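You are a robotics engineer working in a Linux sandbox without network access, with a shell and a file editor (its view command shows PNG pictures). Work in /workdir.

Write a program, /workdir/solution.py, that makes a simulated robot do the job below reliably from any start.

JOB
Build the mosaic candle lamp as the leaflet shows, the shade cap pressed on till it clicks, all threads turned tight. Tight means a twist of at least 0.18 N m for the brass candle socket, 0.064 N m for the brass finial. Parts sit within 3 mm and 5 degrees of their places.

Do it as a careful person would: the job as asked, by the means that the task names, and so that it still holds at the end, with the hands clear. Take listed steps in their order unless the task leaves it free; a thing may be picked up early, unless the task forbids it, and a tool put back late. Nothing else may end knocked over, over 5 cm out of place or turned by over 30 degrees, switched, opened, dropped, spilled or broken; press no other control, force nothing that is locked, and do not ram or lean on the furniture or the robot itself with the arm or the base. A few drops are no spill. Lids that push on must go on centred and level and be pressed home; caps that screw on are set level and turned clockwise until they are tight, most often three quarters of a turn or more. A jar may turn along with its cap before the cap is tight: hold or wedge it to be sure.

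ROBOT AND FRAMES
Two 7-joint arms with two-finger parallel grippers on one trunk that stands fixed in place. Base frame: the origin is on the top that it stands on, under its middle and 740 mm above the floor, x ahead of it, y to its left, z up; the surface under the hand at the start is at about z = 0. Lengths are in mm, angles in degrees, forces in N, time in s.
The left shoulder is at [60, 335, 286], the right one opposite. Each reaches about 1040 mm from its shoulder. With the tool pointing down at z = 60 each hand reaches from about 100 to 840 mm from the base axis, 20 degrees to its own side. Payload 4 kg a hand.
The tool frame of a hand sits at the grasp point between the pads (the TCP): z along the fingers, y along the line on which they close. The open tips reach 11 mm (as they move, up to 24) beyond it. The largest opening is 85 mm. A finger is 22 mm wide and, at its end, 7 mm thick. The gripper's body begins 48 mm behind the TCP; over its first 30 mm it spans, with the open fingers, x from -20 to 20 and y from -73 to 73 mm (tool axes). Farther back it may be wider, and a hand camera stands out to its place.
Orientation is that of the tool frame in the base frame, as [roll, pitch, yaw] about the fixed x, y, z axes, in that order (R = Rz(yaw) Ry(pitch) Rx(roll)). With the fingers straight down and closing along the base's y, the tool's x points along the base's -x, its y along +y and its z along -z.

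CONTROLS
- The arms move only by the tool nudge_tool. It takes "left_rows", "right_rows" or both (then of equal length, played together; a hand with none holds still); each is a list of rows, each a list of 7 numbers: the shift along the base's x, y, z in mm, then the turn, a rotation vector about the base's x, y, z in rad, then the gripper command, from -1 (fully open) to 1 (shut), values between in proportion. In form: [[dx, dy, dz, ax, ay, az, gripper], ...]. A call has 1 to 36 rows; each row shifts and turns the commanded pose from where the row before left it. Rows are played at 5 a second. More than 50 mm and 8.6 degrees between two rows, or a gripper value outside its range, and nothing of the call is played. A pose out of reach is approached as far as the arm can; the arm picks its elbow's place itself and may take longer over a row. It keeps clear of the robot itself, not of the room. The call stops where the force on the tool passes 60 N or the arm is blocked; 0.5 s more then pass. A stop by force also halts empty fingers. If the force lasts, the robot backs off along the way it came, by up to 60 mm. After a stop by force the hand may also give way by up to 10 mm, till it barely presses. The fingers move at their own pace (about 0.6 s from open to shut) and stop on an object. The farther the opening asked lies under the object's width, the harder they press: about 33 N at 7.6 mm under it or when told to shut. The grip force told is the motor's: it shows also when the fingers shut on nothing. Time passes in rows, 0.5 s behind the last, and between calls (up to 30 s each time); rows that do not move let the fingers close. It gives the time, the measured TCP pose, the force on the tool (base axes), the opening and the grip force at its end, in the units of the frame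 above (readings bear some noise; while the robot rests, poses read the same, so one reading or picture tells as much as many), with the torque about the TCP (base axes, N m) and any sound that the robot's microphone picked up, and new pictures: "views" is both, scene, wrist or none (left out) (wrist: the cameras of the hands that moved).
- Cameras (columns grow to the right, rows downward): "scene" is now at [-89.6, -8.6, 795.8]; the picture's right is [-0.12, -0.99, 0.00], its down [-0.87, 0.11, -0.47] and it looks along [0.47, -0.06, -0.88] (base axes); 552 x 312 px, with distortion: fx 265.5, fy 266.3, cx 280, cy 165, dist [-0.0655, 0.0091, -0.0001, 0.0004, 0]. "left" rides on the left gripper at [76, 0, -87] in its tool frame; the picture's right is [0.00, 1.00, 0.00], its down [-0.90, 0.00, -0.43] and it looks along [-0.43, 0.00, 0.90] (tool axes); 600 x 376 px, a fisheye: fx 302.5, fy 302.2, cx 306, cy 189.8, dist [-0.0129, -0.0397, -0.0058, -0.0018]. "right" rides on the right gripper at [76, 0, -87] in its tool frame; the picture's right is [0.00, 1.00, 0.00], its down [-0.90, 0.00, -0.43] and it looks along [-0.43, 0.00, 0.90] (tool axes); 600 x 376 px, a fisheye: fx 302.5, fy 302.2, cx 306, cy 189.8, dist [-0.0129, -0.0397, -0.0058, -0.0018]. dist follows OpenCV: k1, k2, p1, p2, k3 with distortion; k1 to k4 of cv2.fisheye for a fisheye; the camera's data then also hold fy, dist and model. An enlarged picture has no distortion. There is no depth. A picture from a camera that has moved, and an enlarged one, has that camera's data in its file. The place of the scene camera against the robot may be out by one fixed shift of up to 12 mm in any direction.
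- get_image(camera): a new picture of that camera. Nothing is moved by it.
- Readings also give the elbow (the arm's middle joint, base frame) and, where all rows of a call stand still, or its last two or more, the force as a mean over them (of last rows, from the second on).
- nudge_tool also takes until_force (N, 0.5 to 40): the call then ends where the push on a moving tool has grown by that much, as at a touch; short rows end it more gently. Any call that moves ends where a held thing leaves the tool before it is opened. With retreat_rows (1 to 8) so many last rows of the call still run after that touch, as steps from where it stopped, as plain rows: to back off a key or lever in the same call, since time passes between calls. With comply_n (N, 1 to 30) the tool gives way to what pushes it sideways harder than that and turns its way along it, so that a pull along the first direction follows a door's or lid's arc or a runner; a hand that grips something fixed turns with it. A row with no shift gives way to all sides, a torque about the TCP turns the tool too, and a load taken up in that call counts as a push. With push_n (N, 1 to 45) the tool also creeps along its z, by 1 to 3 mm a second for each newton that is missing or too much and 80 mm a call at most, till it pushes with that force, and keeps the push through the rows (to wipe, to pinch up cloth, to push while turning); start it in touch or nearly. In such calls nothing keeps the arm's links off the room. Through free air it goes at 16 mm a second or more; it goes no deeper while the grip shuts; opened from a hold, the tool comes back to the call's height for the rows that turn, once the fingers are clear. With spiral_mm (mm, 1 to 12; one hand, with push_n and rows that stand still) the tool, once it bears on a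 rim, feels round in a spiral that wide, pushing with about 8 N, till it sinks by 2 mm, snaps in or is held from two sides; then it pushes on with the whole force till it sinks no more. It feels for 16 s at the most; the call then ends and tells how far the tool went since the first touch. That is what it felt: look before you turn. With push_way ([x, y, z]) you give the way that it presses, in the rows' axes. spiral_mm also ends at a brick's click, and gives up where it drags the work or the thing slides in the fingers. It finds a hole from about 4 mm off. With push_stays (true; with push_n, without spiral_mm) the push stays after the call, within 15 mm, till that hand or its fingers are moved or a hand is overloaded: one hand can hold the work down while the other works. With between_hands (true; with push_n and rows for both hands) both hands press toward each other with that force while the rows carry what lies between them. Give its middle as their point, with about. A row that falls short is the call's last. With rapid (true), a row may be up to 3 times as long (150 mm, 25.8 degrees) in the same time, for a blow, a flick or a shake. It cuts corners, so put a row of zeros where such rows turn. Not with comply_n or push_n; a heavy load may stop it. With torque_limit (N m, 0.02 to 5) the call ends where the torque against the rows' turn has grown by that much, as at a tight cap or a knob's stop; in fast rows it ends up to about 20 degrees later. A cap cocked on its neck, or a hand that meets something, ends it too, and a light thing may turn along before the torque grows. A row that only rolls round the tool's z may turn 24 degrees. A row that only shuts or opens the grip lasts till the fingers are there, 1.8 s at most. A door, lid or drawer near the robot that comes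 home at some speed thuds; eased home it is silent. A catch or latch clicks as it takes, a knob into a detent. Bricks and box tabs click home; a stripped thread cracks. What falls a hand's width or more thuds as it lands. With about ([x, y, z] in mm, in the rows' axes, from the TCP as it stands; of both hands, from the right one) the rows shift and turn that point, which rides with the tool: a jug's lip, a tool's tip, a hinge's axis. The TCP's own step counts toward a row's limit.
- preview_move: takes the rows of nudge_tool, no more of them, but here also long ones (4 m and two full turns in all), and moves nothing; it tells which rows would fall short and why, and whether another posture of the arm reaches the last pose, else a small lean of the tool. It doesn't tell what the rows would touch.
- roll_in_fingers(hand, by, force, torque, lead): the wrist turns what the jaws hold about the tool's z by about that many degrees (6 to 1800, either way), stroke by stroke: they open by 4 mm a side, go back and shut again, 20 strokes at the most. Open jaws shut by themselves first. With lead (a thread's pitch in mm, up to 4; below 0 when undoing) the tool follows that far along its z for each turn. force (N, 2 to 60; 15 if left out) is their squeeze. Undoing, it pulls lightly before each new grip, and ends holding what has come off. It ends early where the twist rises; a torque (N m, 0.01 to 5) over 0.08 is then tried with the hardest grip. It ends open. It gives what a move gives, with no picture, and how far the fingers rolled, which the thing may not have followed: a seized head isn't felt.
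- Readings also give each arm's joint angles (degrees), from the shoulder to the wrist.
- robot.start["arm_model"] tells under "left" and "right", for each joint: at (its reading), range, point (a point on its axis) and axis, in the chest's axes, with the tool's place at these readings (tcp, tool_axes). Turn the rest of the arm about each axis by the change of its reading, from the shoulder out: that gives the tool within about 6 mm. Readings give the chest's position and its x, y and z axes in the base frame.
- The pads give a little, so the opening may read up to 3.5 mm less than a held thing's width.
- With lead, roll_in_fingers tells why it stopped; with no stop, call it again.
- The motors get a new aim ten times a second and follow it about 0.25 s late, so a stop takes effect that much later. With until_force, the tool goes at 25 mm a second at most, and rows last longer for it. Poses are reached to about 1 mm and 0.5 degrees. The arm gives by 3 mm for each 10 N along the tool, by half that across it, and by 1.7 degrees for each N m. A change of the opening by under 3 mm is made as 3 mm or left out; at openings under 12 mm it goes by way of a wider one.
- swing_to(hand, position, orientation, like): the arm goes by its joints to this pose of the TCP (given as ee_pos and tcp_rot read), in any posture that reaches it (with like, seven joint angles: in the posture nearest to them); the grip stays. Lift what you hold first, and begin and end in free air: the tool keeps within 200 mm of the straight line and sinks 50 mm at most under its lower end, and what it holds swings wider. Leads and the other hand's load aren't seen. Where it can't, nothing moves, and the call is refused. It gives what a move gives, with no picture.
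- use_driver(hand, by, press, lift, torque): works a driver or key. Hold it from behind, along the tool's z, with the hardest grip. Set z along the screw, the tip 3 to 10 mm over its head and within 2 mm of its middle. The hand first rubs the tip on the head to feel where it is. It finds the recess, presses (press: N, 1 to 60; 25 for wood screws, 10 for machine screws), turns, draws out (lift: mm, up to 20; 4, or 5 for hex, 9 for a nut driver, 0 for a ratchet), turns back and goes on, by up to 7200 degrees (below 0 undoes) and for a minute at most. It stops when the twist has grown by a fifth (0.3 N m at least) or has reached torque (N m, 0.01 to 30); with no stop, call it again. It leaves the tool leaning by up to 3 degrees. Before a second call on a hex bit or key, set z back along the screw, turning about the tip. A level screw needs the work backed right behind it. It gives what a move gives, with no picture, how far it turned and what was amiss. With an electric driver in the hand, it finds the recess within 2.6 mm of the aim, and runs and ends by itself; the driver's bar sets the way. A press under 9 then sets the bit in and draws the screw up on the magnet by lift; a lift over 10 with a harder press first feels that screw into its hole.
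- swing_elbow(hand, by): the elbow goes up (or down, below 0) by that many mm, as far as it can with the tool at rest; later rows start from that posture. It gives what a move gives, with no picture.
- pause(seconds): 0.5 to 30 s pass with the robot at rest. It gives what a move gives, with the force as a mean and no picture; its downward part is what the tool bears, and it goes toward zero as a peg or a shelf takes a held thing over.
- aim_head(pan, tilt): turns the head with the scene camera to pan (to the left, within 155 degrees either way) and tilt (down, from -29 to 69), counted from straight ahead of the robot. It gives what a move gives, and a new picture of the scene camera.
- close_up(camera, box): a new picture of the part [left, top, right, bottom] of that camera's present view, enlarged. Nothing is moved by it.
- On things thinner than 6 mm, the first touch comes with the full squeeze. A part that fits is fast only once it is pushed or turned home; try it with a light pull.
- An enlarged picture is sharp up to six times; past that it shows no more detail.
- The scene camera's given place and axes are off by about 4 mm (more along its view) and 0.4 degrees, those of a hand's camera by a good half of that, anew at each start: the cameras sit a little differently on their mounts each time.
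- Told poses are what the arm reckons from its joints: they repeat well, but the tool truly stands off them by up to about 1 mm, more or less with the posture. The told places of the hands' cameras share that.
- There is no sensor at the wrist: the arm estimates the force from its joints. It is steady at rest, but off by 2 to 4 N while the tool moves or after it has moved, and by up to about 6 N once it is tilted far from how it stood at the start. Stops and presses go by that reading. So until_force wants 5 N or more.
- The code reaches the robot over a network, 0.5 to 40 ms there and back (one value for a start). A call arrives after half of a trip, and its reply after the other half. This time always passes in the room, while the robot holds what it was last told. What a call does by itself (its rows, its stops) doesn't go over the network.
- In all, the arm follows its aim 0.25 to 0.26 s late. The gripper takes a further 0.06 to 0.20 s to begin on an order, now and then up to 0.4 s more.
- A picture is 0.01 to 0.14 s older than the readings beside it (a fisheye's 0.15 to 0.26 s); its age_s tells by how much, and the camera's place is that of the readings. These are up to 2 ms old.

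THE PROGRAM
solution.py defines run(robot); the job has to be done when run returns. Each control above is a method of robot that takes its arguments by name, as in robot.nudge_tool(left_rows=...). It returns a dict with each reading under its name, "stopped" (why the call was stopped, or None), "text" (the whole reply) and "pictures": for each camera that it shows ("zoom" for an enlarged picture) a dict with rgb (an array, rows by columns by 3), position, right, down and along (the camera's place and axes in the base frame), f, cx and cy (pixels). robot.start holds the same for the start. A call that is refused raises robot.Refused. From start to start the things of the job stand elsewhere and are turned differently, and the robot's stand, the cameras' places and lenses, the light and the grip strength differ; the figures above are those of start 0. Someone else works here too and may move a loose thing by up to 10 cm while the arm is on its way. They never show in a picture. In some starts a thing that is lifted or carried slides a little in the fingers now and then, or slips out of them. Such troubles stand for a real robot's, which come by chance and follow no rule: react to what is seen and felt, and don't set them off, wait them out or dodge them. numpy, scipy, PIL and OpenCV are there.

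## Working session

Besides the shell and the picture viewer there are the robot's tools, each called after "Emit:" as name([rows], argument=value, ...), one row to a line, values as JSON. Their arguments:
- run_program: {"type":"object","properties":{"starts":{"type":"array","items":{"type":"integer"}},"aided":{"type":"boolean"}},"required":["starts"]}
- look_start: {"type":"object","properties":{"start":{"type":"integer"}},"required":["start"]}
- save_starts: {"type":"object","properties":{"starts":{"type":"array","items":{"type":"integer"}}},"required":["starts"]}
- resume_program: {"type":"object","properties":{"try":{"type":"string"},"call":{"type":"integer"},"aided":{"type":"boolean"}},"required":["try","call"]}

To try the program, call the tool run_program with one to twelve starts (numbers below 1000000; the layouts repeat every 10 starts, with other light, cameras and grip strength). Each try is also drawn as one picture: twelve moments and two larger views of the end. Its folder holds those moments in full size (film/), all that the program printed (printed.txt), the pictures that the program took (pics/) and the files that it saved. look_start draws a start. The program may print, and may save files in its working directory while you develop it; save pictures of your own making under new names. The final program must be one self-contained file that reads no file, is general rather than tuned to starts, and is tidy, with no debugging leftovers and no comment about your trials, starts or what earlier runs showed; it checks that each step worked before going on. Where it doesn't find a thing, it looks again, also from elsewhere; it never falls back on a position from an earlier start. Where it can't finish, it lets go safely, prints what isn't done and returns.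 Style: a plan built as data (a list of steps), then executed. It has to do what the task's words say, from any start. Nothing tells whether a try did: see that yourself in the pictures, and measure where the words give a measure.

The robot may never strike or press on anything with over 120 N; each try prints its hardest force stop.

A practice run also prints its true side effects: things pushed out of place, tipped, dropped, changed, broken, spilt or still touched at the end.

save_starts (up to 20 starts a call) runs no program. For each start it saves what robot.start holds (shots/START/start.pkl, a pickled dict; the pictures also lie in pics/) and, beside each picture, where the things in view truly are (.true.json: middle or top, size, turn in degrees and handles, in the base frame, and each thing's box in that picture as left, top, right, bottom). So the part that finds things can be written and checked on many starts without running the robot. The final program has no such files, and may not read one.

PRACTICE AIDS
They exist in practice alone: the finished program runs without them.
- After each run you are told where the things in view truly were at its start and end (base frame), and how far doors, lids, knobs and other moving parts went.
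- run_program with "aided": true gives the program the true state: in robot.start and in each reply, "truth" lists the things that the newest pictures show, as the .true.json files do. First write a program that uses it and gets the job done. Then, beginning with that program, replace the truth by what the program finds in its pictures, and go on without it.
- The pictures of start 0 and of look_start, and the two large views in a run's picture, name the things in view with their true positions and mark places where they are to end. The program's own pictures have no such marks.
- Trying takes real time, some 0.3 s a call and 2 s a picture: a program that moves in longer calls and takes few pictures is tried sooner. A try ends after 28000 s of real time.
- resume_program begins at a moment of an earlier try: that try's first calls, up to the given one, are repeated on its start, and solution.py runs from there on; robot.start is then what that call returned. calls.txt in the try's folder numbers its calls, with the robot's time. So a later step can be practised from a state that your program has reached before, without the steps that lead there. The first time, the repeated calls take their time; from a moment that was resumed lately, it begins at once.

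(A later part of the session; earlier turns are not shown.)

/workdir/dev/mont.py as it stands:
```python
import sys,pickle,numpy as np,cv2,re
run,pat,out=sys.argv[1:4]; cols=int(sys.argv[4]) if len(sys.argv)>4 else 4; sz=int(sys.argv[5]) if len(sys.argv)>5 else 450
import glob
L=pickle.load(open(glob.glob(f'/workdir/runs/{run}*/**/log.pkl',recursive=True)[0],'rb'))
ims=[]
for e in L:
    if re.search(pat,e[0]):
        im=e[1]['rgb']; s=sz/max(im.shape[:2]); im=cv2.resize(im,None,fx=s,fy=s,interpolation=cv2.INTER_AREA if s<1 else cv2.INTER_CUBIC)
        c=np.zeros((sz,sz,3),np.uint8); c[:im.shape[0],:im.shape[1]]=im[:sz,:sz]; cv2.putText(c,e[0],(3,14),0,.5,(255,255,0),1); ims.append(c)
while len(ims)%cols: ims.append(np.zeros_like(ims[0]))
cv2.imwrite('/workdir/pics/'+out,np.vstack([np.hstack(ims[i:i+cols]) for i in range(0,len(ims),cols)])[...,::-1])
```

View /workdir/pics/m1.png

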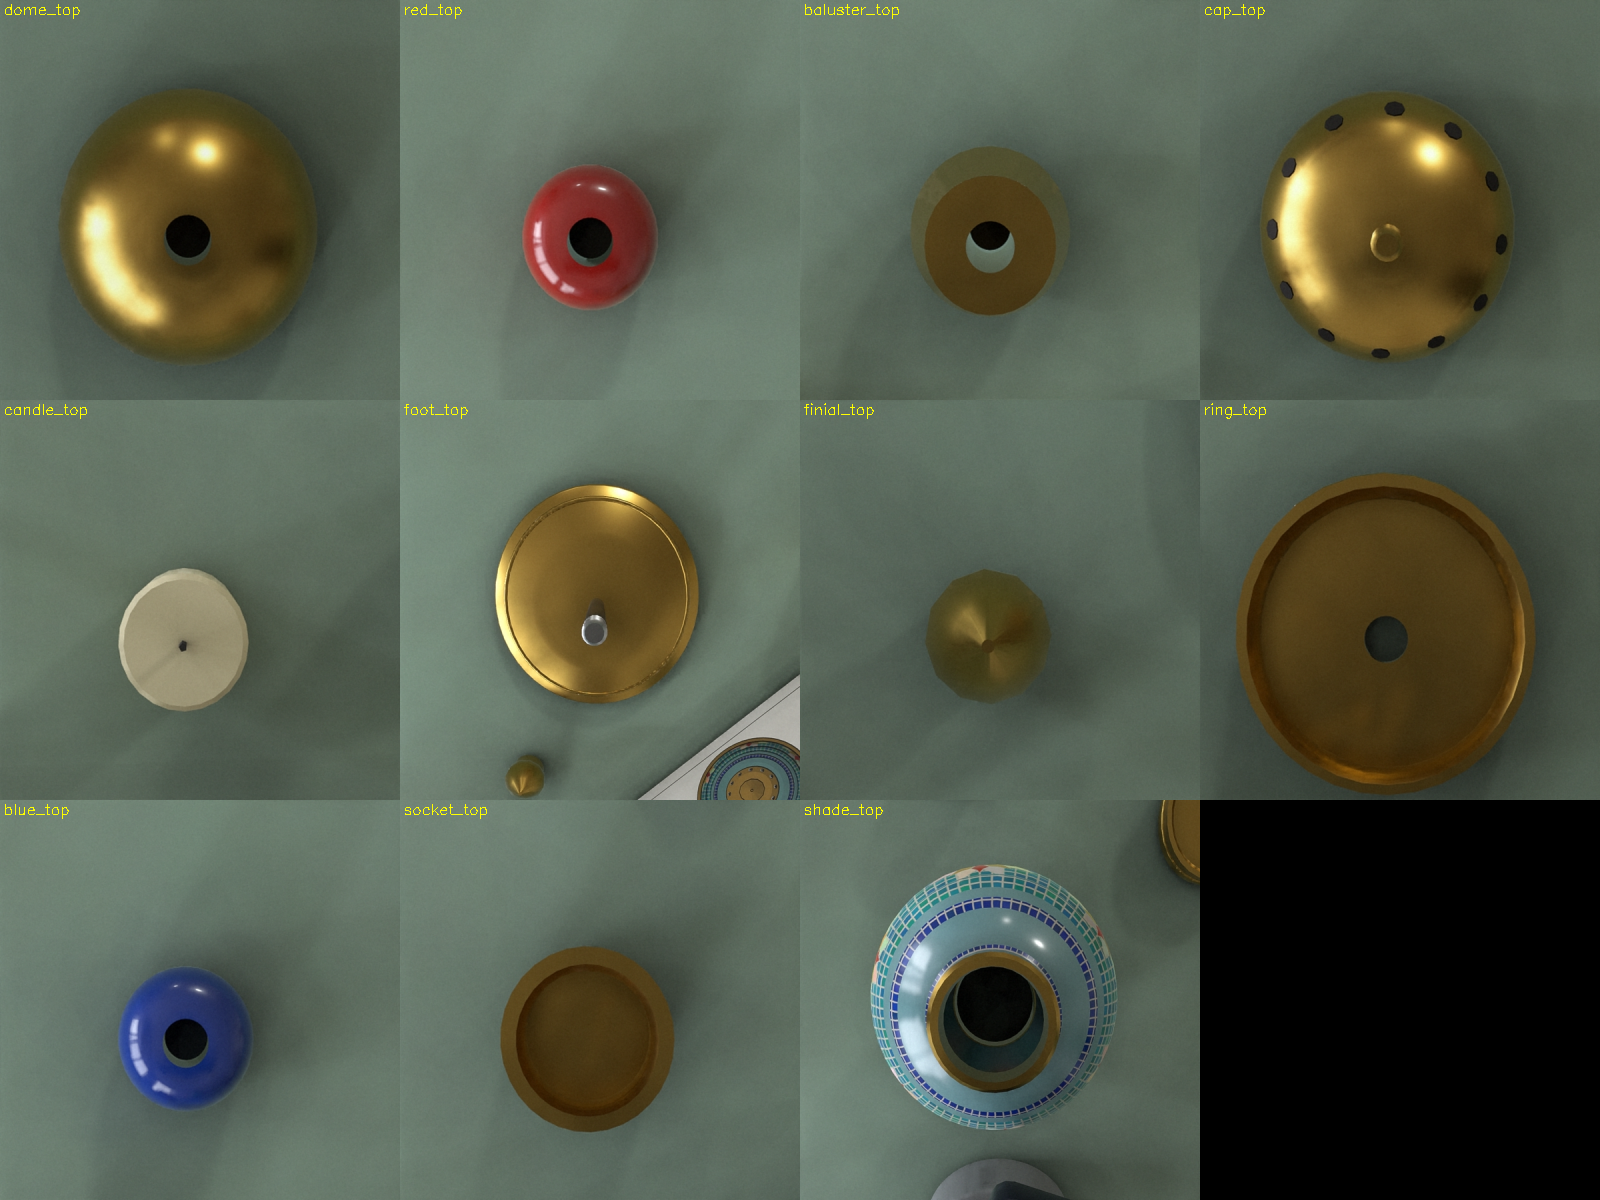

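View /workdir/pics/m2.png

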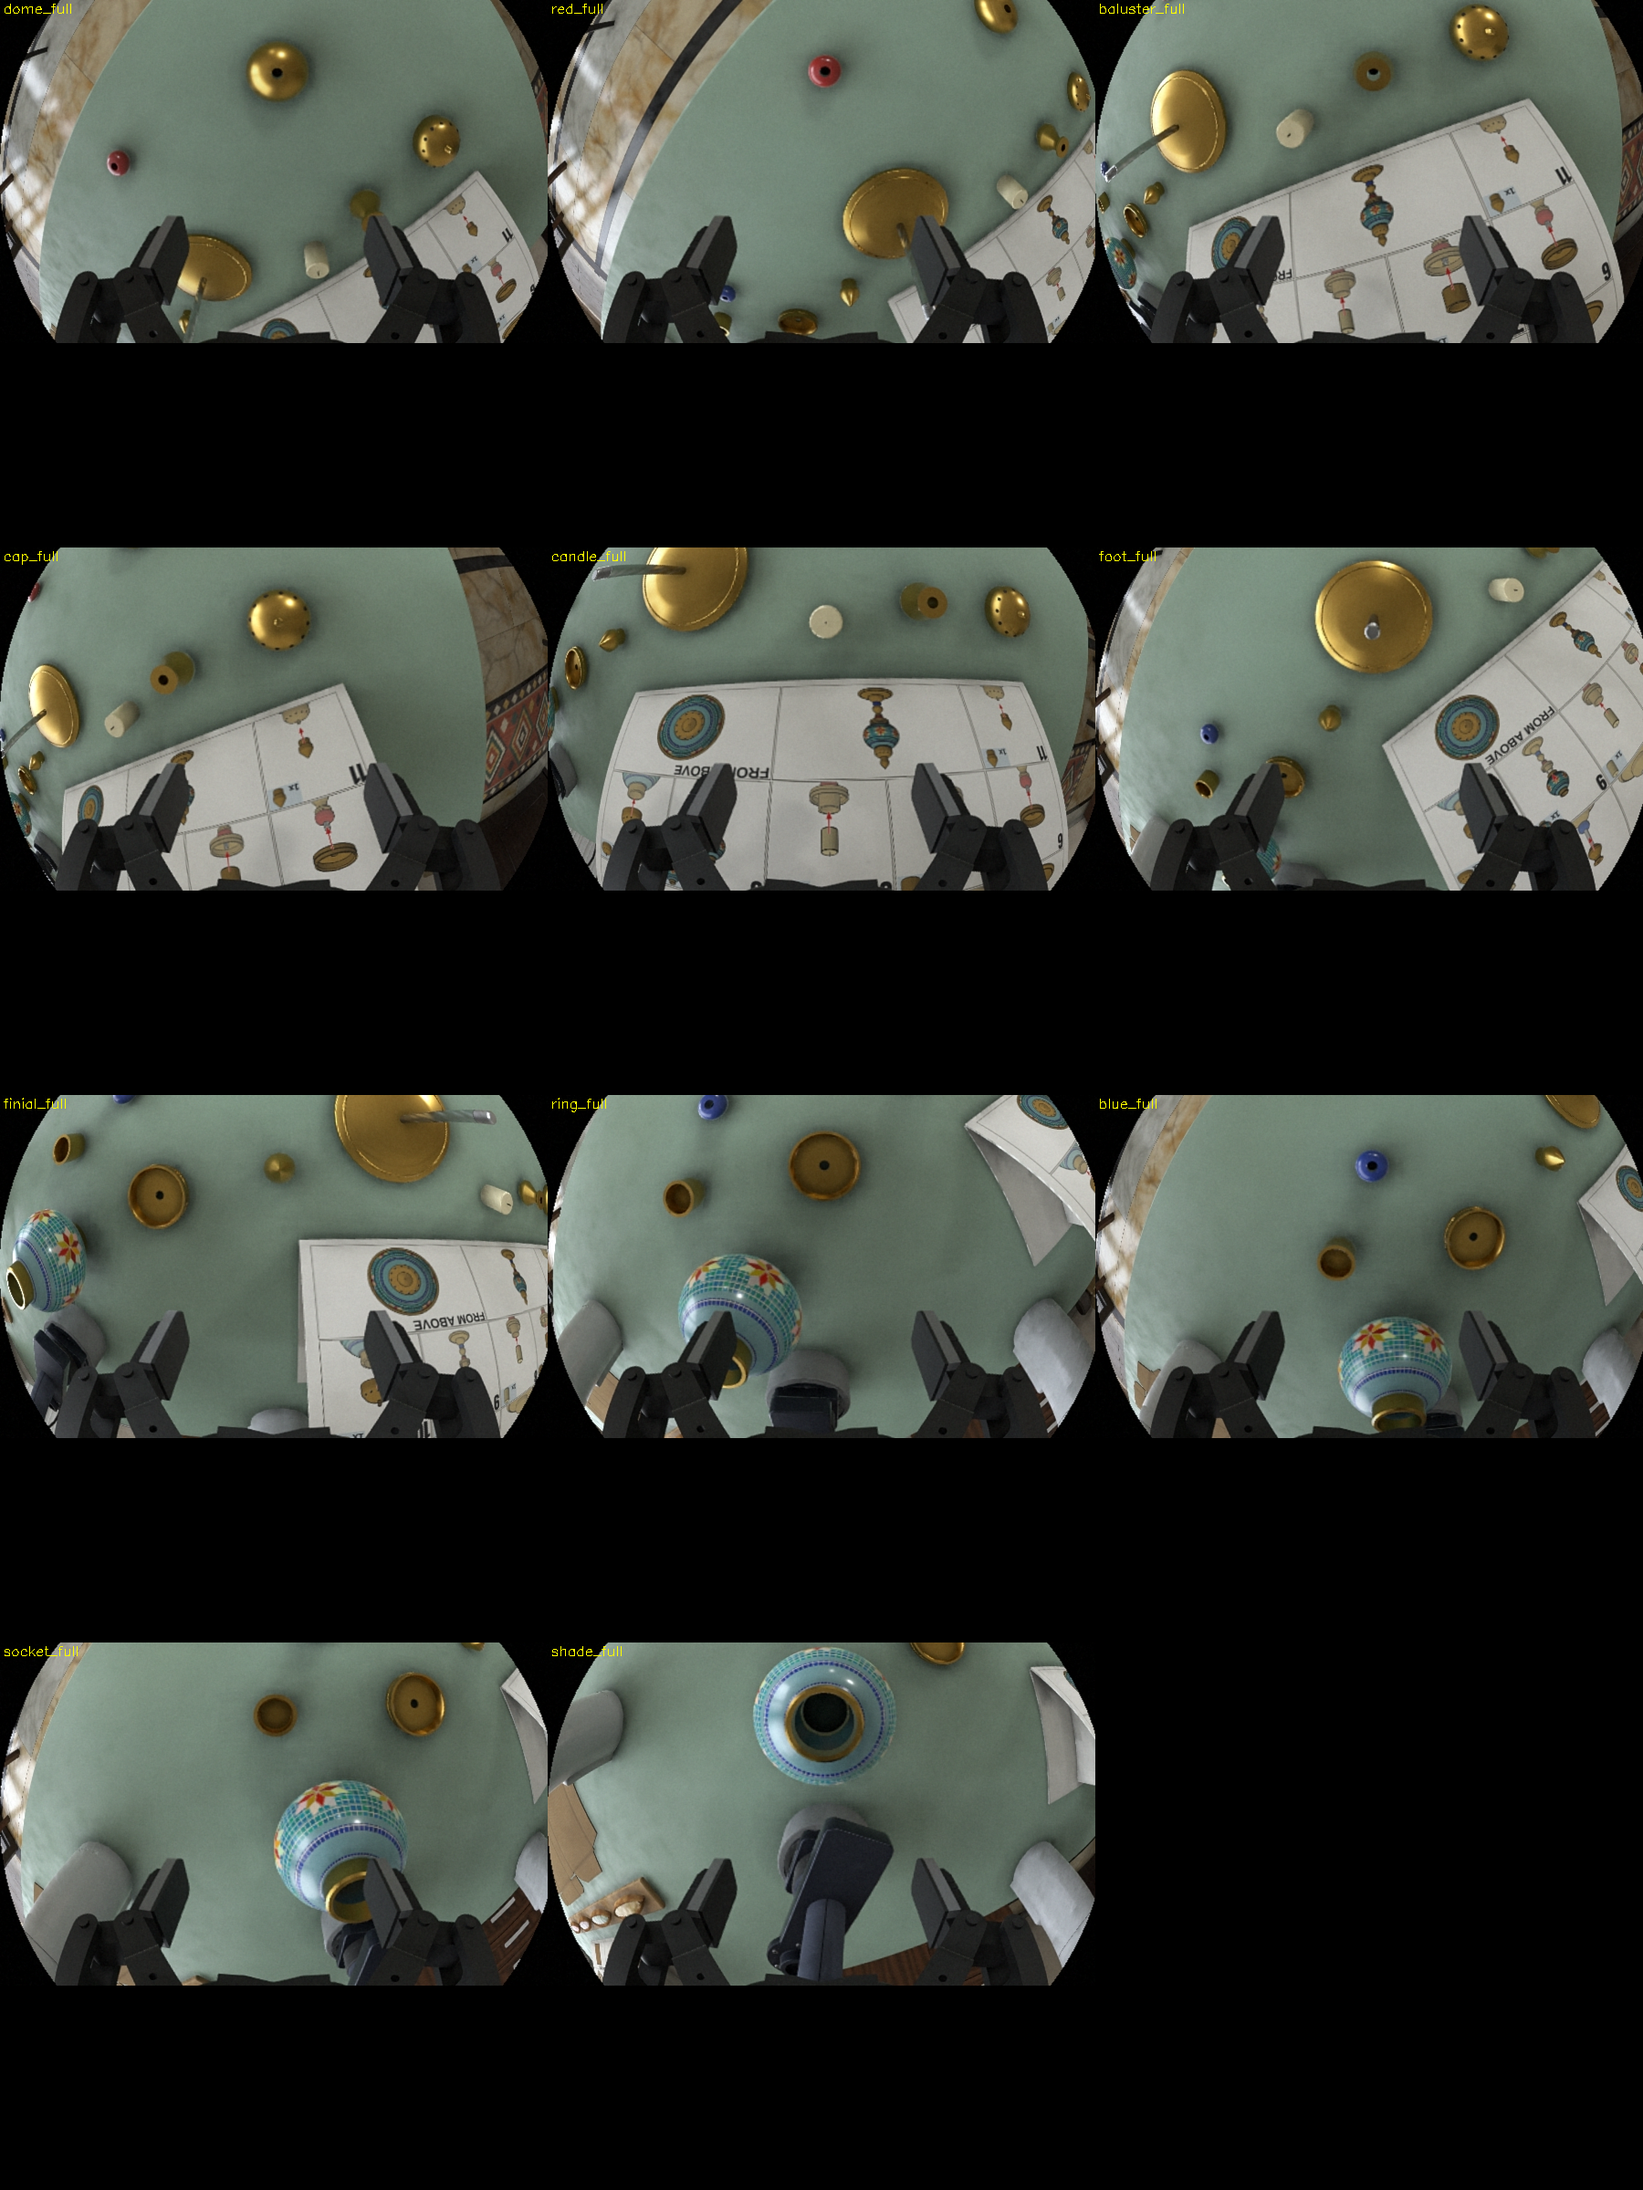

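```bash
cd /workdir && python dev/mont.py 007 '_ownz' m1.png 5 340 && cat dev/e4.py && python - <<'E'
import pickle,glob,numpy as np
for s in range(10):
    st=pickle.load(open(f'/workdir/shots/{s}/start.pkl','rb'))
    import json
    T={}
    for f in glob.glob(f'/workdir/shots/{s}/pics/*.true.json'):
        for t in json.load(open(f))['things']: T[t['name'].split()[-1] if 'bead' not in t['name'] else t['name'].split()[0]]=(int(t['centre'][0]),int(t['centre'][1]))+((int(t['yaw']),) if t['name']=='leaflet' else ())
    print(s,T)
E
```

```text
def run(robot):
    b=Bot(robot);b.g['right']=1
    print(robot.start.keys())
    F=np.array([443,-140.])
    b.shot('left','l')
    b.grip('right',42)
    b.go('right',b.p('right')+[0,0,6])
    b.grip('right',0)
    for i in range(5):
        b.r=robot.roll_in_fingers(hand='right',by=720,force=15,torque=0.25,lead=1.25)
        b.show('right','roll')
        if i==0: print({k:v for k,v in b.r.items() if k not in('text','pictures')})
        b.zoom('left',[*F,140],45,'socket_%d'%i)
        print([ (t['name'],t['centre'],t['yaw']) for t in b.r.get('truth',{}).get('things',[])] if isinstance(b.r.get('truth'),dict) else b.r.get('truth'))
    b.save()
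0 {'foot': (443, -140), 'dome': (670, -230), 'blue': (315, 72), 'baluster': (544, -317), 'red': (591, -65), 'ring': (252, -23), 'candle': (480, -271), 'shade': (136, 51), 'socket': (235, 103), 'cap': (612, -389), 'finial': (338, -93), 'leaflet': (368, -370, 132)}
1 {'foot': (477, -158), 'dome': (703, -190), 'blue': (358, -13), 'baluster': (689, -307), 'red': (617, -142), 'ring': (296, 48), 'candle': (589, -222), 'shade': (145, -62), 'socket': (343, 202), 'cap': (647, -387), 'finial': (336, -166), 'leaflet': (421, -459, 130)}
2 {'foot': (338, -59), 'dome': (480, -74), 'blue': (223, 106), 'baluster': (626, -266), 'red': (561, -1), 'ring': (404, 54), 'candle': (393, -153), 'shade': (116, 151), 'socket': (326, 237), 'cap': (532, -280), 'finial': (281, 53), 'leaflet': (244, -235, 130)}
3 {'foot': (443, -73), 'dome': (675, -255), 'blue': (424, 134), 'baluster': (752, -234), 'red': (606, -171), 'ring': (311, 5), 'candle': (443, -273), 'shade': (165, -98), 'socket': (270, 102), 'cap': (639, -329), 'finial': (352, -176), 'leaflet': (395, -476, 145)}
4 {'foot': (478, -119), 'dome': (606, -202), 'blue': (433, 8), 'baluster': (707, -281), 'red': (668, -143), 'ring': (364, -34), 'candle': (542, -330), 'shade': (203, 109), 'socket': (367, 168), 'cap': (660, -323), 'finial': (327, -137), 'leaflet': (409, -423, 132)}
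5 {'foot': (389, -84), 'dome': (580, -160), 'blue': (272, 152), 'baluster': (599, -237), 'red': (566, -52), 'ring': (305, 28), 'candle': (456, -175), 'shade': (103, 178), 'socket': (360, 216), 'cap': (545, -285), 'finial': (196, -45), 'leaflet': (381, -406, 124)}
6 {'foot': (435, -113), 'dome': (577, -165), 'blue': (485, 11), 'baluster': (710, -290), 'red': (638, -238), 'ring': (366, 39), 'candle': (495, -213), 'shade': (197, 91), 'socket': (298, 142), 'cap': (514, -312), 'finial': (289, -75), 'leaflet': (375, -425, 127)}
7 {'foot': (433, -154), 'dome': (684, -155), 'blue': (355, -26), 'baluster': (686, -263), 'red': (584, -90), 'ring': (311, 22), 'candle': (572, -265), 'shade': (196, -50), 'socket': (385, 193), 'cap': (726, -330), 'finial': (301, -246), 'leaflet': (422, -479, 130)}
8 {'foot': (464, -200), 'dome': (661, -353), 'blue': (486, -29), 'baluster': (496, -361), 'red': (652, -247), 'ring': (377, -60), 'candle': (580, -383), 'shade': (151, -74), 'socket': (249, 16), 'cap': (705, -433), 'finial': (314, -160), 'leaflet': (359, -492, 140)}
9 {'foot': (415, -147), 'dome': (661, -209), 'blue': (497, 55), 'baluster': (710, -287), 'red': (612, -130), 'ring': (304, 36), 'candle': (530, -231), 'shade': (189, 74), 'socket': (272, 166), 'cap': (619, -316), 'finial': (314, -227), 'leaflet': (419, -483, 126)}
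```

View /workdir/pics/m1.png

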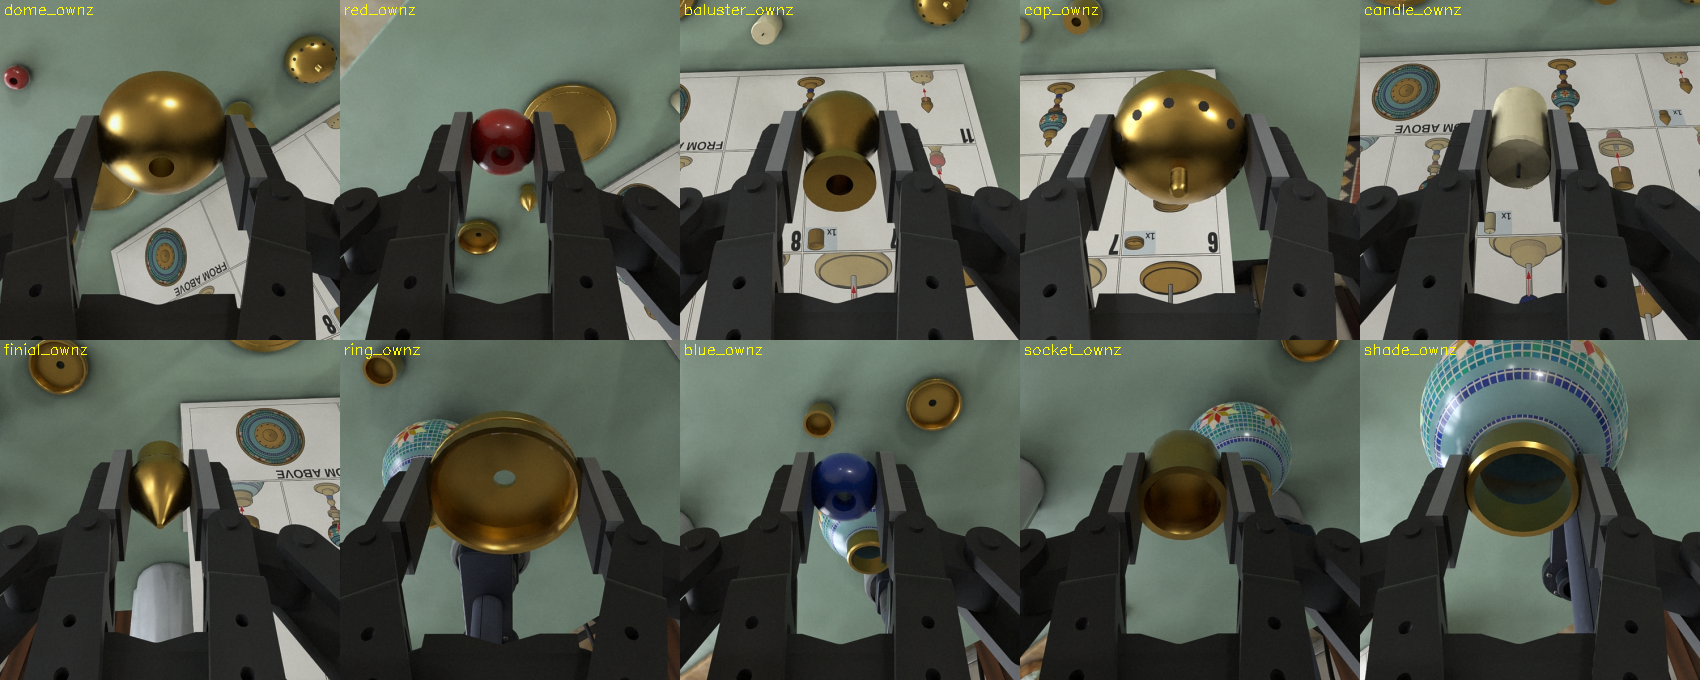

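```bash
cd /workdir && cat dev/e9.py dev/e11.py; tail -n 25 runs/016_start0/printed.txt | cut -c1-260; ls runs/016_start0; cat dev/leaf.py | head -30
```

```text
def run(robot):
    b=Bot(robot);b.g['right']=1-2*36/85
    F=np.array([443,-139.5])
    def tr(*names):
        r=robot.get_image(camera='left')
        return [(t['name'][-6:],t['yaw'],t['foot_top_z'],t['tilt']) for t in r['truth'] if any(n in t['name'] for n in names)]
    def tq():
        return np.round(np.mean([robot.pause(seconds=.5)['right_ft_torque'][2] for _ in range(3)]),3)
    N=('finial','cap','lamp shade')
    b.go('right',[*F,297],tool(180))
    b.go('left',[443,-40,241],tool(-90,90))
    b.go('left',[443,-139.5,241],tool(-90,90),step=10)
    b.grip('left',0)
    print(tr(*N))
    b.grip('right',0)
    print(tr(*N))
    for i in range(45):
        b.rows('right',[[0,0,0,0,0,-np.radians(3),1],[0]*6+[1]],tag=None)
        print(i,b.r['right_tcp_rot'][2],b.r['right_ft_torque'][2],tq(),b.r['left_ft_torque'][2],b.r['right_gripper_width'],b.r['stopped'],b.r.get('heard'),tr(*N) if i%3==2 else '')
    b.show('right')
def run(robot):
    b=Bot(robot);b.g['right']=1-2*47/85
    F=np.array([443,-140.])
    def tr(*names):
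        r=robot.get_image(camera='scene')
        return [(t['name'][-6:],t['yaw'],t['centre']) for t in r['truth'] if any(n in t['name'] for n in names)]
    N=('foot','socket','ring')
    print(tr(*N))
    b.go('right',[*F,163.5],tool(240))
    for f,tq in [(60,.3),(60,2),(60,2)]:
        b.r=robot.roll_in_fingers(hand='right',by=40,force=f,torque=tq)
        b.show('right','roll %g %g'%(f,tq))
        print(tr(*N))
    b.go('right',[*F,163.5],tool(180))
    R=tool(-90,50)
    tip=np.array([443,-140+43,12.5])
    p=tip-R[:,2]*22+[0,0,9]
    b.go('left',p+[0,120,140],R,g=.6)
    b.go('left',p+[0,10,20],R)
    b.go('left',p+[0,0,6],R)
    b.go('left',p+[0,0,-15],R,step=2,until_force=8)
    b.rows('left',[[0]*6+[.6]]*4,'push',push_n=18,push_way=[0,0,-1],push_stays=True)
    print(tr(*N))
    b.shot('scene','s');b.zoom('scene',[443,-100,60],150,'z')
    for f,tq in [(60,.3),(60,.4),(60,2),(60,2)]:
        b.r=robot.roll_in_fingers(hand='right',by=40,force=f,torque=tq)
        b.show('right','roll %g %g'%(f,tq))
        print(tr(*N))
    b.grip('right',0)
    for i in range(20):
        b.rows('right',[[0,0,0,0,0,-np.radians(2),1],[0]*6+[1]],tag=None)
        print(b.r['right_ft_torque'][2],b.r['right_gripper_width'],b.r.get('heard'),end=' | ')
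    print(tr(*N))
    b.save()
[('p foot', 146.0, [443.0, -140.0, 68.0]), ('e ring', 167.0, [443.0, -140.0, 129.0]), ('socket', -90.0, [443.0, -140.0, 140.0])]
go t 346.7 right [443.4, -140.1, 163.0] [180.0, 0.3, 59.8] F [-0.8, 2.4, 1.3] T [-0.12, 0.06, 0.06] w 47.5 0.0 q [21, 26, -7, 102, 4, 52, 30]  
roll 60 0.3 t 360.5 right [442.3, -140.1, 163.8] [180.0, -0.2, 43.4] F [-0.8, 0.1, 0.0] T [0.2, -0.04, 0.14] w 48.8 0.1 q [24, 25, -3, 103, 2, 52, 16] the twist at the wrist rose to the torque asked for ['fingers rolled: 1.0', 'strokes: 2']
[('p foot', 146.0, [443.0, -140.0, 68.0]), ('e ring', 167.0, [443.0, -140.0, 129.0]), ('socket', -92.0, [443.0, -140.0, 140.0])]
roll 60 2 t 366.2 right [442.2, -140.3, 164.8] [-179.8, -0.1, 3.4] F [-2.1, 1.1, -0.3] T [-0.13, -0.14, -0.05] w 47.2 0.0 q [30, 25, 5, 103, -3, 52, -20]  ['fingers rolled: 40.0', 'strokes: 1']
[('p foot', 139.0, [442.0, -140.0, 68.0]), ('e ring', 161.0, [442.0, -140.0, 129.0]), ('socket', -106.0, [442.0, -140.0, 140.0])]
roll 60 2 t 372.0 right [442.3, -139.9, 164.8] [-179.7, 0.0, -36.5] F [-1.3, 1.1, -0.5] T [-0.16, -0.11, 0.18] w 47.5 0.1 q [37, 25, 14, 103, -8, 52, -55]  ['fingers rolled: 40.0', 'strokes: 1']
[('p foot', 136.0, [443.0, -140.0, 68.0]), ('e ring', 157.0, [442.0, -140.0, 129.0]), ('socket', -110.0, [443.0, -140.0, 140.0])]
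go t 373.8 right [442.7, -140.4, 162.9] [179.9, -0.1, 0.0] F [-1.4, -0.4, 0.0] T [0.25, -0.15, 0.08] w 47.5 0.1 q [30, 25, 5, 103, -3, 52, -24]  
go t 375.5 left [442.6, 39.3, 175.2] [-179.9, 49.8, 90.4] F [-0.5, 3.1, -0.3] T [-0.23, 0.03, 0.05] w 16.8 0.0 q [10, 32, 4, 117, -73, 54, -40]  
go t 377.2 left [442.7, -69.4, 55.9] [179.9, 49.9, 89.8] F [-0.4, 3.2, 0.8] T [-0.12, 0.16, 0.13] w 16.8 0.1 q [20, 50, -4, 112, -97, 43, -22]  
go t 378.1 left [443.4, -80.7, 41.8] [-180.0, 50.4, 89.8] F [-1.6, 2.8, 0.1] T [-0.18, 0.05, 0.12] w 16.8 0.0 q [22, 53, -3, 111, -100, 43, -20]  
go t 380.1 left [443.9, -79.8, 34.3] [-180.0, 49.9, 89.8] F [2.1, 3.4, 3.3] T [0.13, 0.37, -0.36] w 16.8 0.3 q [22, 54, -3, 111, -100, 43, -19] stopped in row 7 (left hand): the force on the tool changed by as much as was asked; the commanded pose now lies on 
push t 381.5 left [444.2, -79.7, 33.8] [-179.8, 50.6, 90.1] F [-1.2, 8.2, 16.3] T [-0.16, 0.55, -0.41] w 17.6 1.7 q [22, 54, -3, 111, -100, 44, -18]  
[('p foot', 136.0, [443.0, -140.0, 68.0]), ('e ring', 157.0, [442.0, -140.0, 129.0]), ('socket', -110.0, [443.0, -140.0, 140.0])]
roll 60 0.3 t 395.0 right [443.0, -140.4, 163.6] [179.9, -0.3, -7.7] F [-0.5, 0.3, 0.6] T [-0.04, -0.03, 0.03] w 47.5 0.1 q [31, 25, 7, 103, -3, 52, -31] the twist at the wrist rose to the torque asked for ['fingers rolled: 2.0', 'strokes: 2']
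[('p foot', 136.0, [442.0, -140.0, 68.0]), ('e ring', 157.0, [442.0, -141.0, 129.0]), ('socket', -111.0, [442.0, -140.0, 140.0])]
roll 60 0.4 t 410.0 right [442.7, -140.9, 163.9] [-179.9, -0.5, -46.9] F [-2.0, 1.2, 0.6] T [-0.15, -0.17, -0.07] w 47.5 0.1 q [36, 25, 14, 103, -7, 52, -66]  ['fingers rolled: 40.0', 'strokes: 2']
[('p foot', 136.0, [442.0, -140.0, 68.0]), ('e ring', 157.0, [442.0, -141.0, 129.0]), ('socket', -111.0, [442.0, -140.0, 140.0])]
roll 60 2 t 415.8 right [443.1, -140.9, 163.9] [180.0, -0.2, -86.9] F [-2.7, -0.4, 1.4] T [0.1, -0.25, 0.16] w 48.4 0.0 q [43, 26, 24, 103, -13, 53, -101]  ['fingers rolled: 40.0', 'strokes: 1']
[('p foot', 136.0, [442.0, -140.0, 68.0]), ('e ring', 157.0, [442.0, -141.0, 129.0]), ('socket', -111.0, [442.0, -140.0, 140.0])]
roll 60 2 t 421.6 right [442.1, -140.2, 164.0] [-179.7, -0.2, -126.8] F [-1.1, 0.4, -0.3] T [-0.09, -0.31, 0.16] w 48.8 0.0 q [51, 28, 34, 104, -18, 54, -135]  ['fingers rolled: 40.0', 'strokes: 1']
[('p foot', 136.0, [442.0, -140.0, 68.0]), ('e ring', 157.0, [442.0, -141.0, 129.0]), ('socket', -111.0, [442.0, -140.0, 140.0])]
grip t 422.9 right [442.1, -140.2, 164.1] [-179.6, -0.3, -126.8] F [-0.9, -0.1, 0.1] T [-0.07, -0.27, -0.03] w 31.6 33.0 q [51, 28, 34, 104, -18, 54, -136]  
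0.6 31.6 None | 0.54 31.9 None | 0.53 31.9 None | 0.46 32.4 None | 0.4 32.4 None | 0.39 32.4 None | 0.27 32.9 None | 0.18 32.9 None | 0.26 32.4 None | 0.25 32.4 None | 0.3 32.4 None | 0.12 32.4 None | 0.06 31.9 None | 0.24 31.9 None | 0.41 31.6 None | 0.44 31.
calls.txt
film
film.png
log.pkl
pics
printed.txt
solution.py
import sys,json; sys.path.insert(0,'/workdir/dev')
from xlib import *
ims=[]
for s in range(10):
    st=pickle.load(open(f'/workdir/shots/{s}/start.pkl','rb'))
    t=[t for t in json.load(open(f'/workdir/shots/{s}/pics/000_scene.true.json'))['things'] if t['name']=='leaflet'][0]
    a=np.radians(t['yaw']);u=np.array([np.cos(a),np.sin(a),0]);n=np.array([np.sin(a),-np.cos(a),0]);c=np.array([*t['centre'][:2],0])
    U,V=np.meshgrid(np.linspace(-230,230,460),np.linspace(1.08,-.08,340))
    P=c+U[...,None]*u+(96.5-134*V[...,None])*n+V[...,None]*[0,0,265]
    row=[]
    for cam in('left','right'):
        uv=project(st['pictures'][cam],P).astype(np.float32)
        row.append(cv2.remap(st['pictures'][cam]['rgb'],uv[...,0],uv[...,1],cv2.INTER_CUBIC))
    ims.append(np.hstack(row))
cv2.imwrite('/workdir/pics/m2.png',np.vstack([np.hstack(ims[i:i+2]) for i in range(0,10,2)])[...,::-1])
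```

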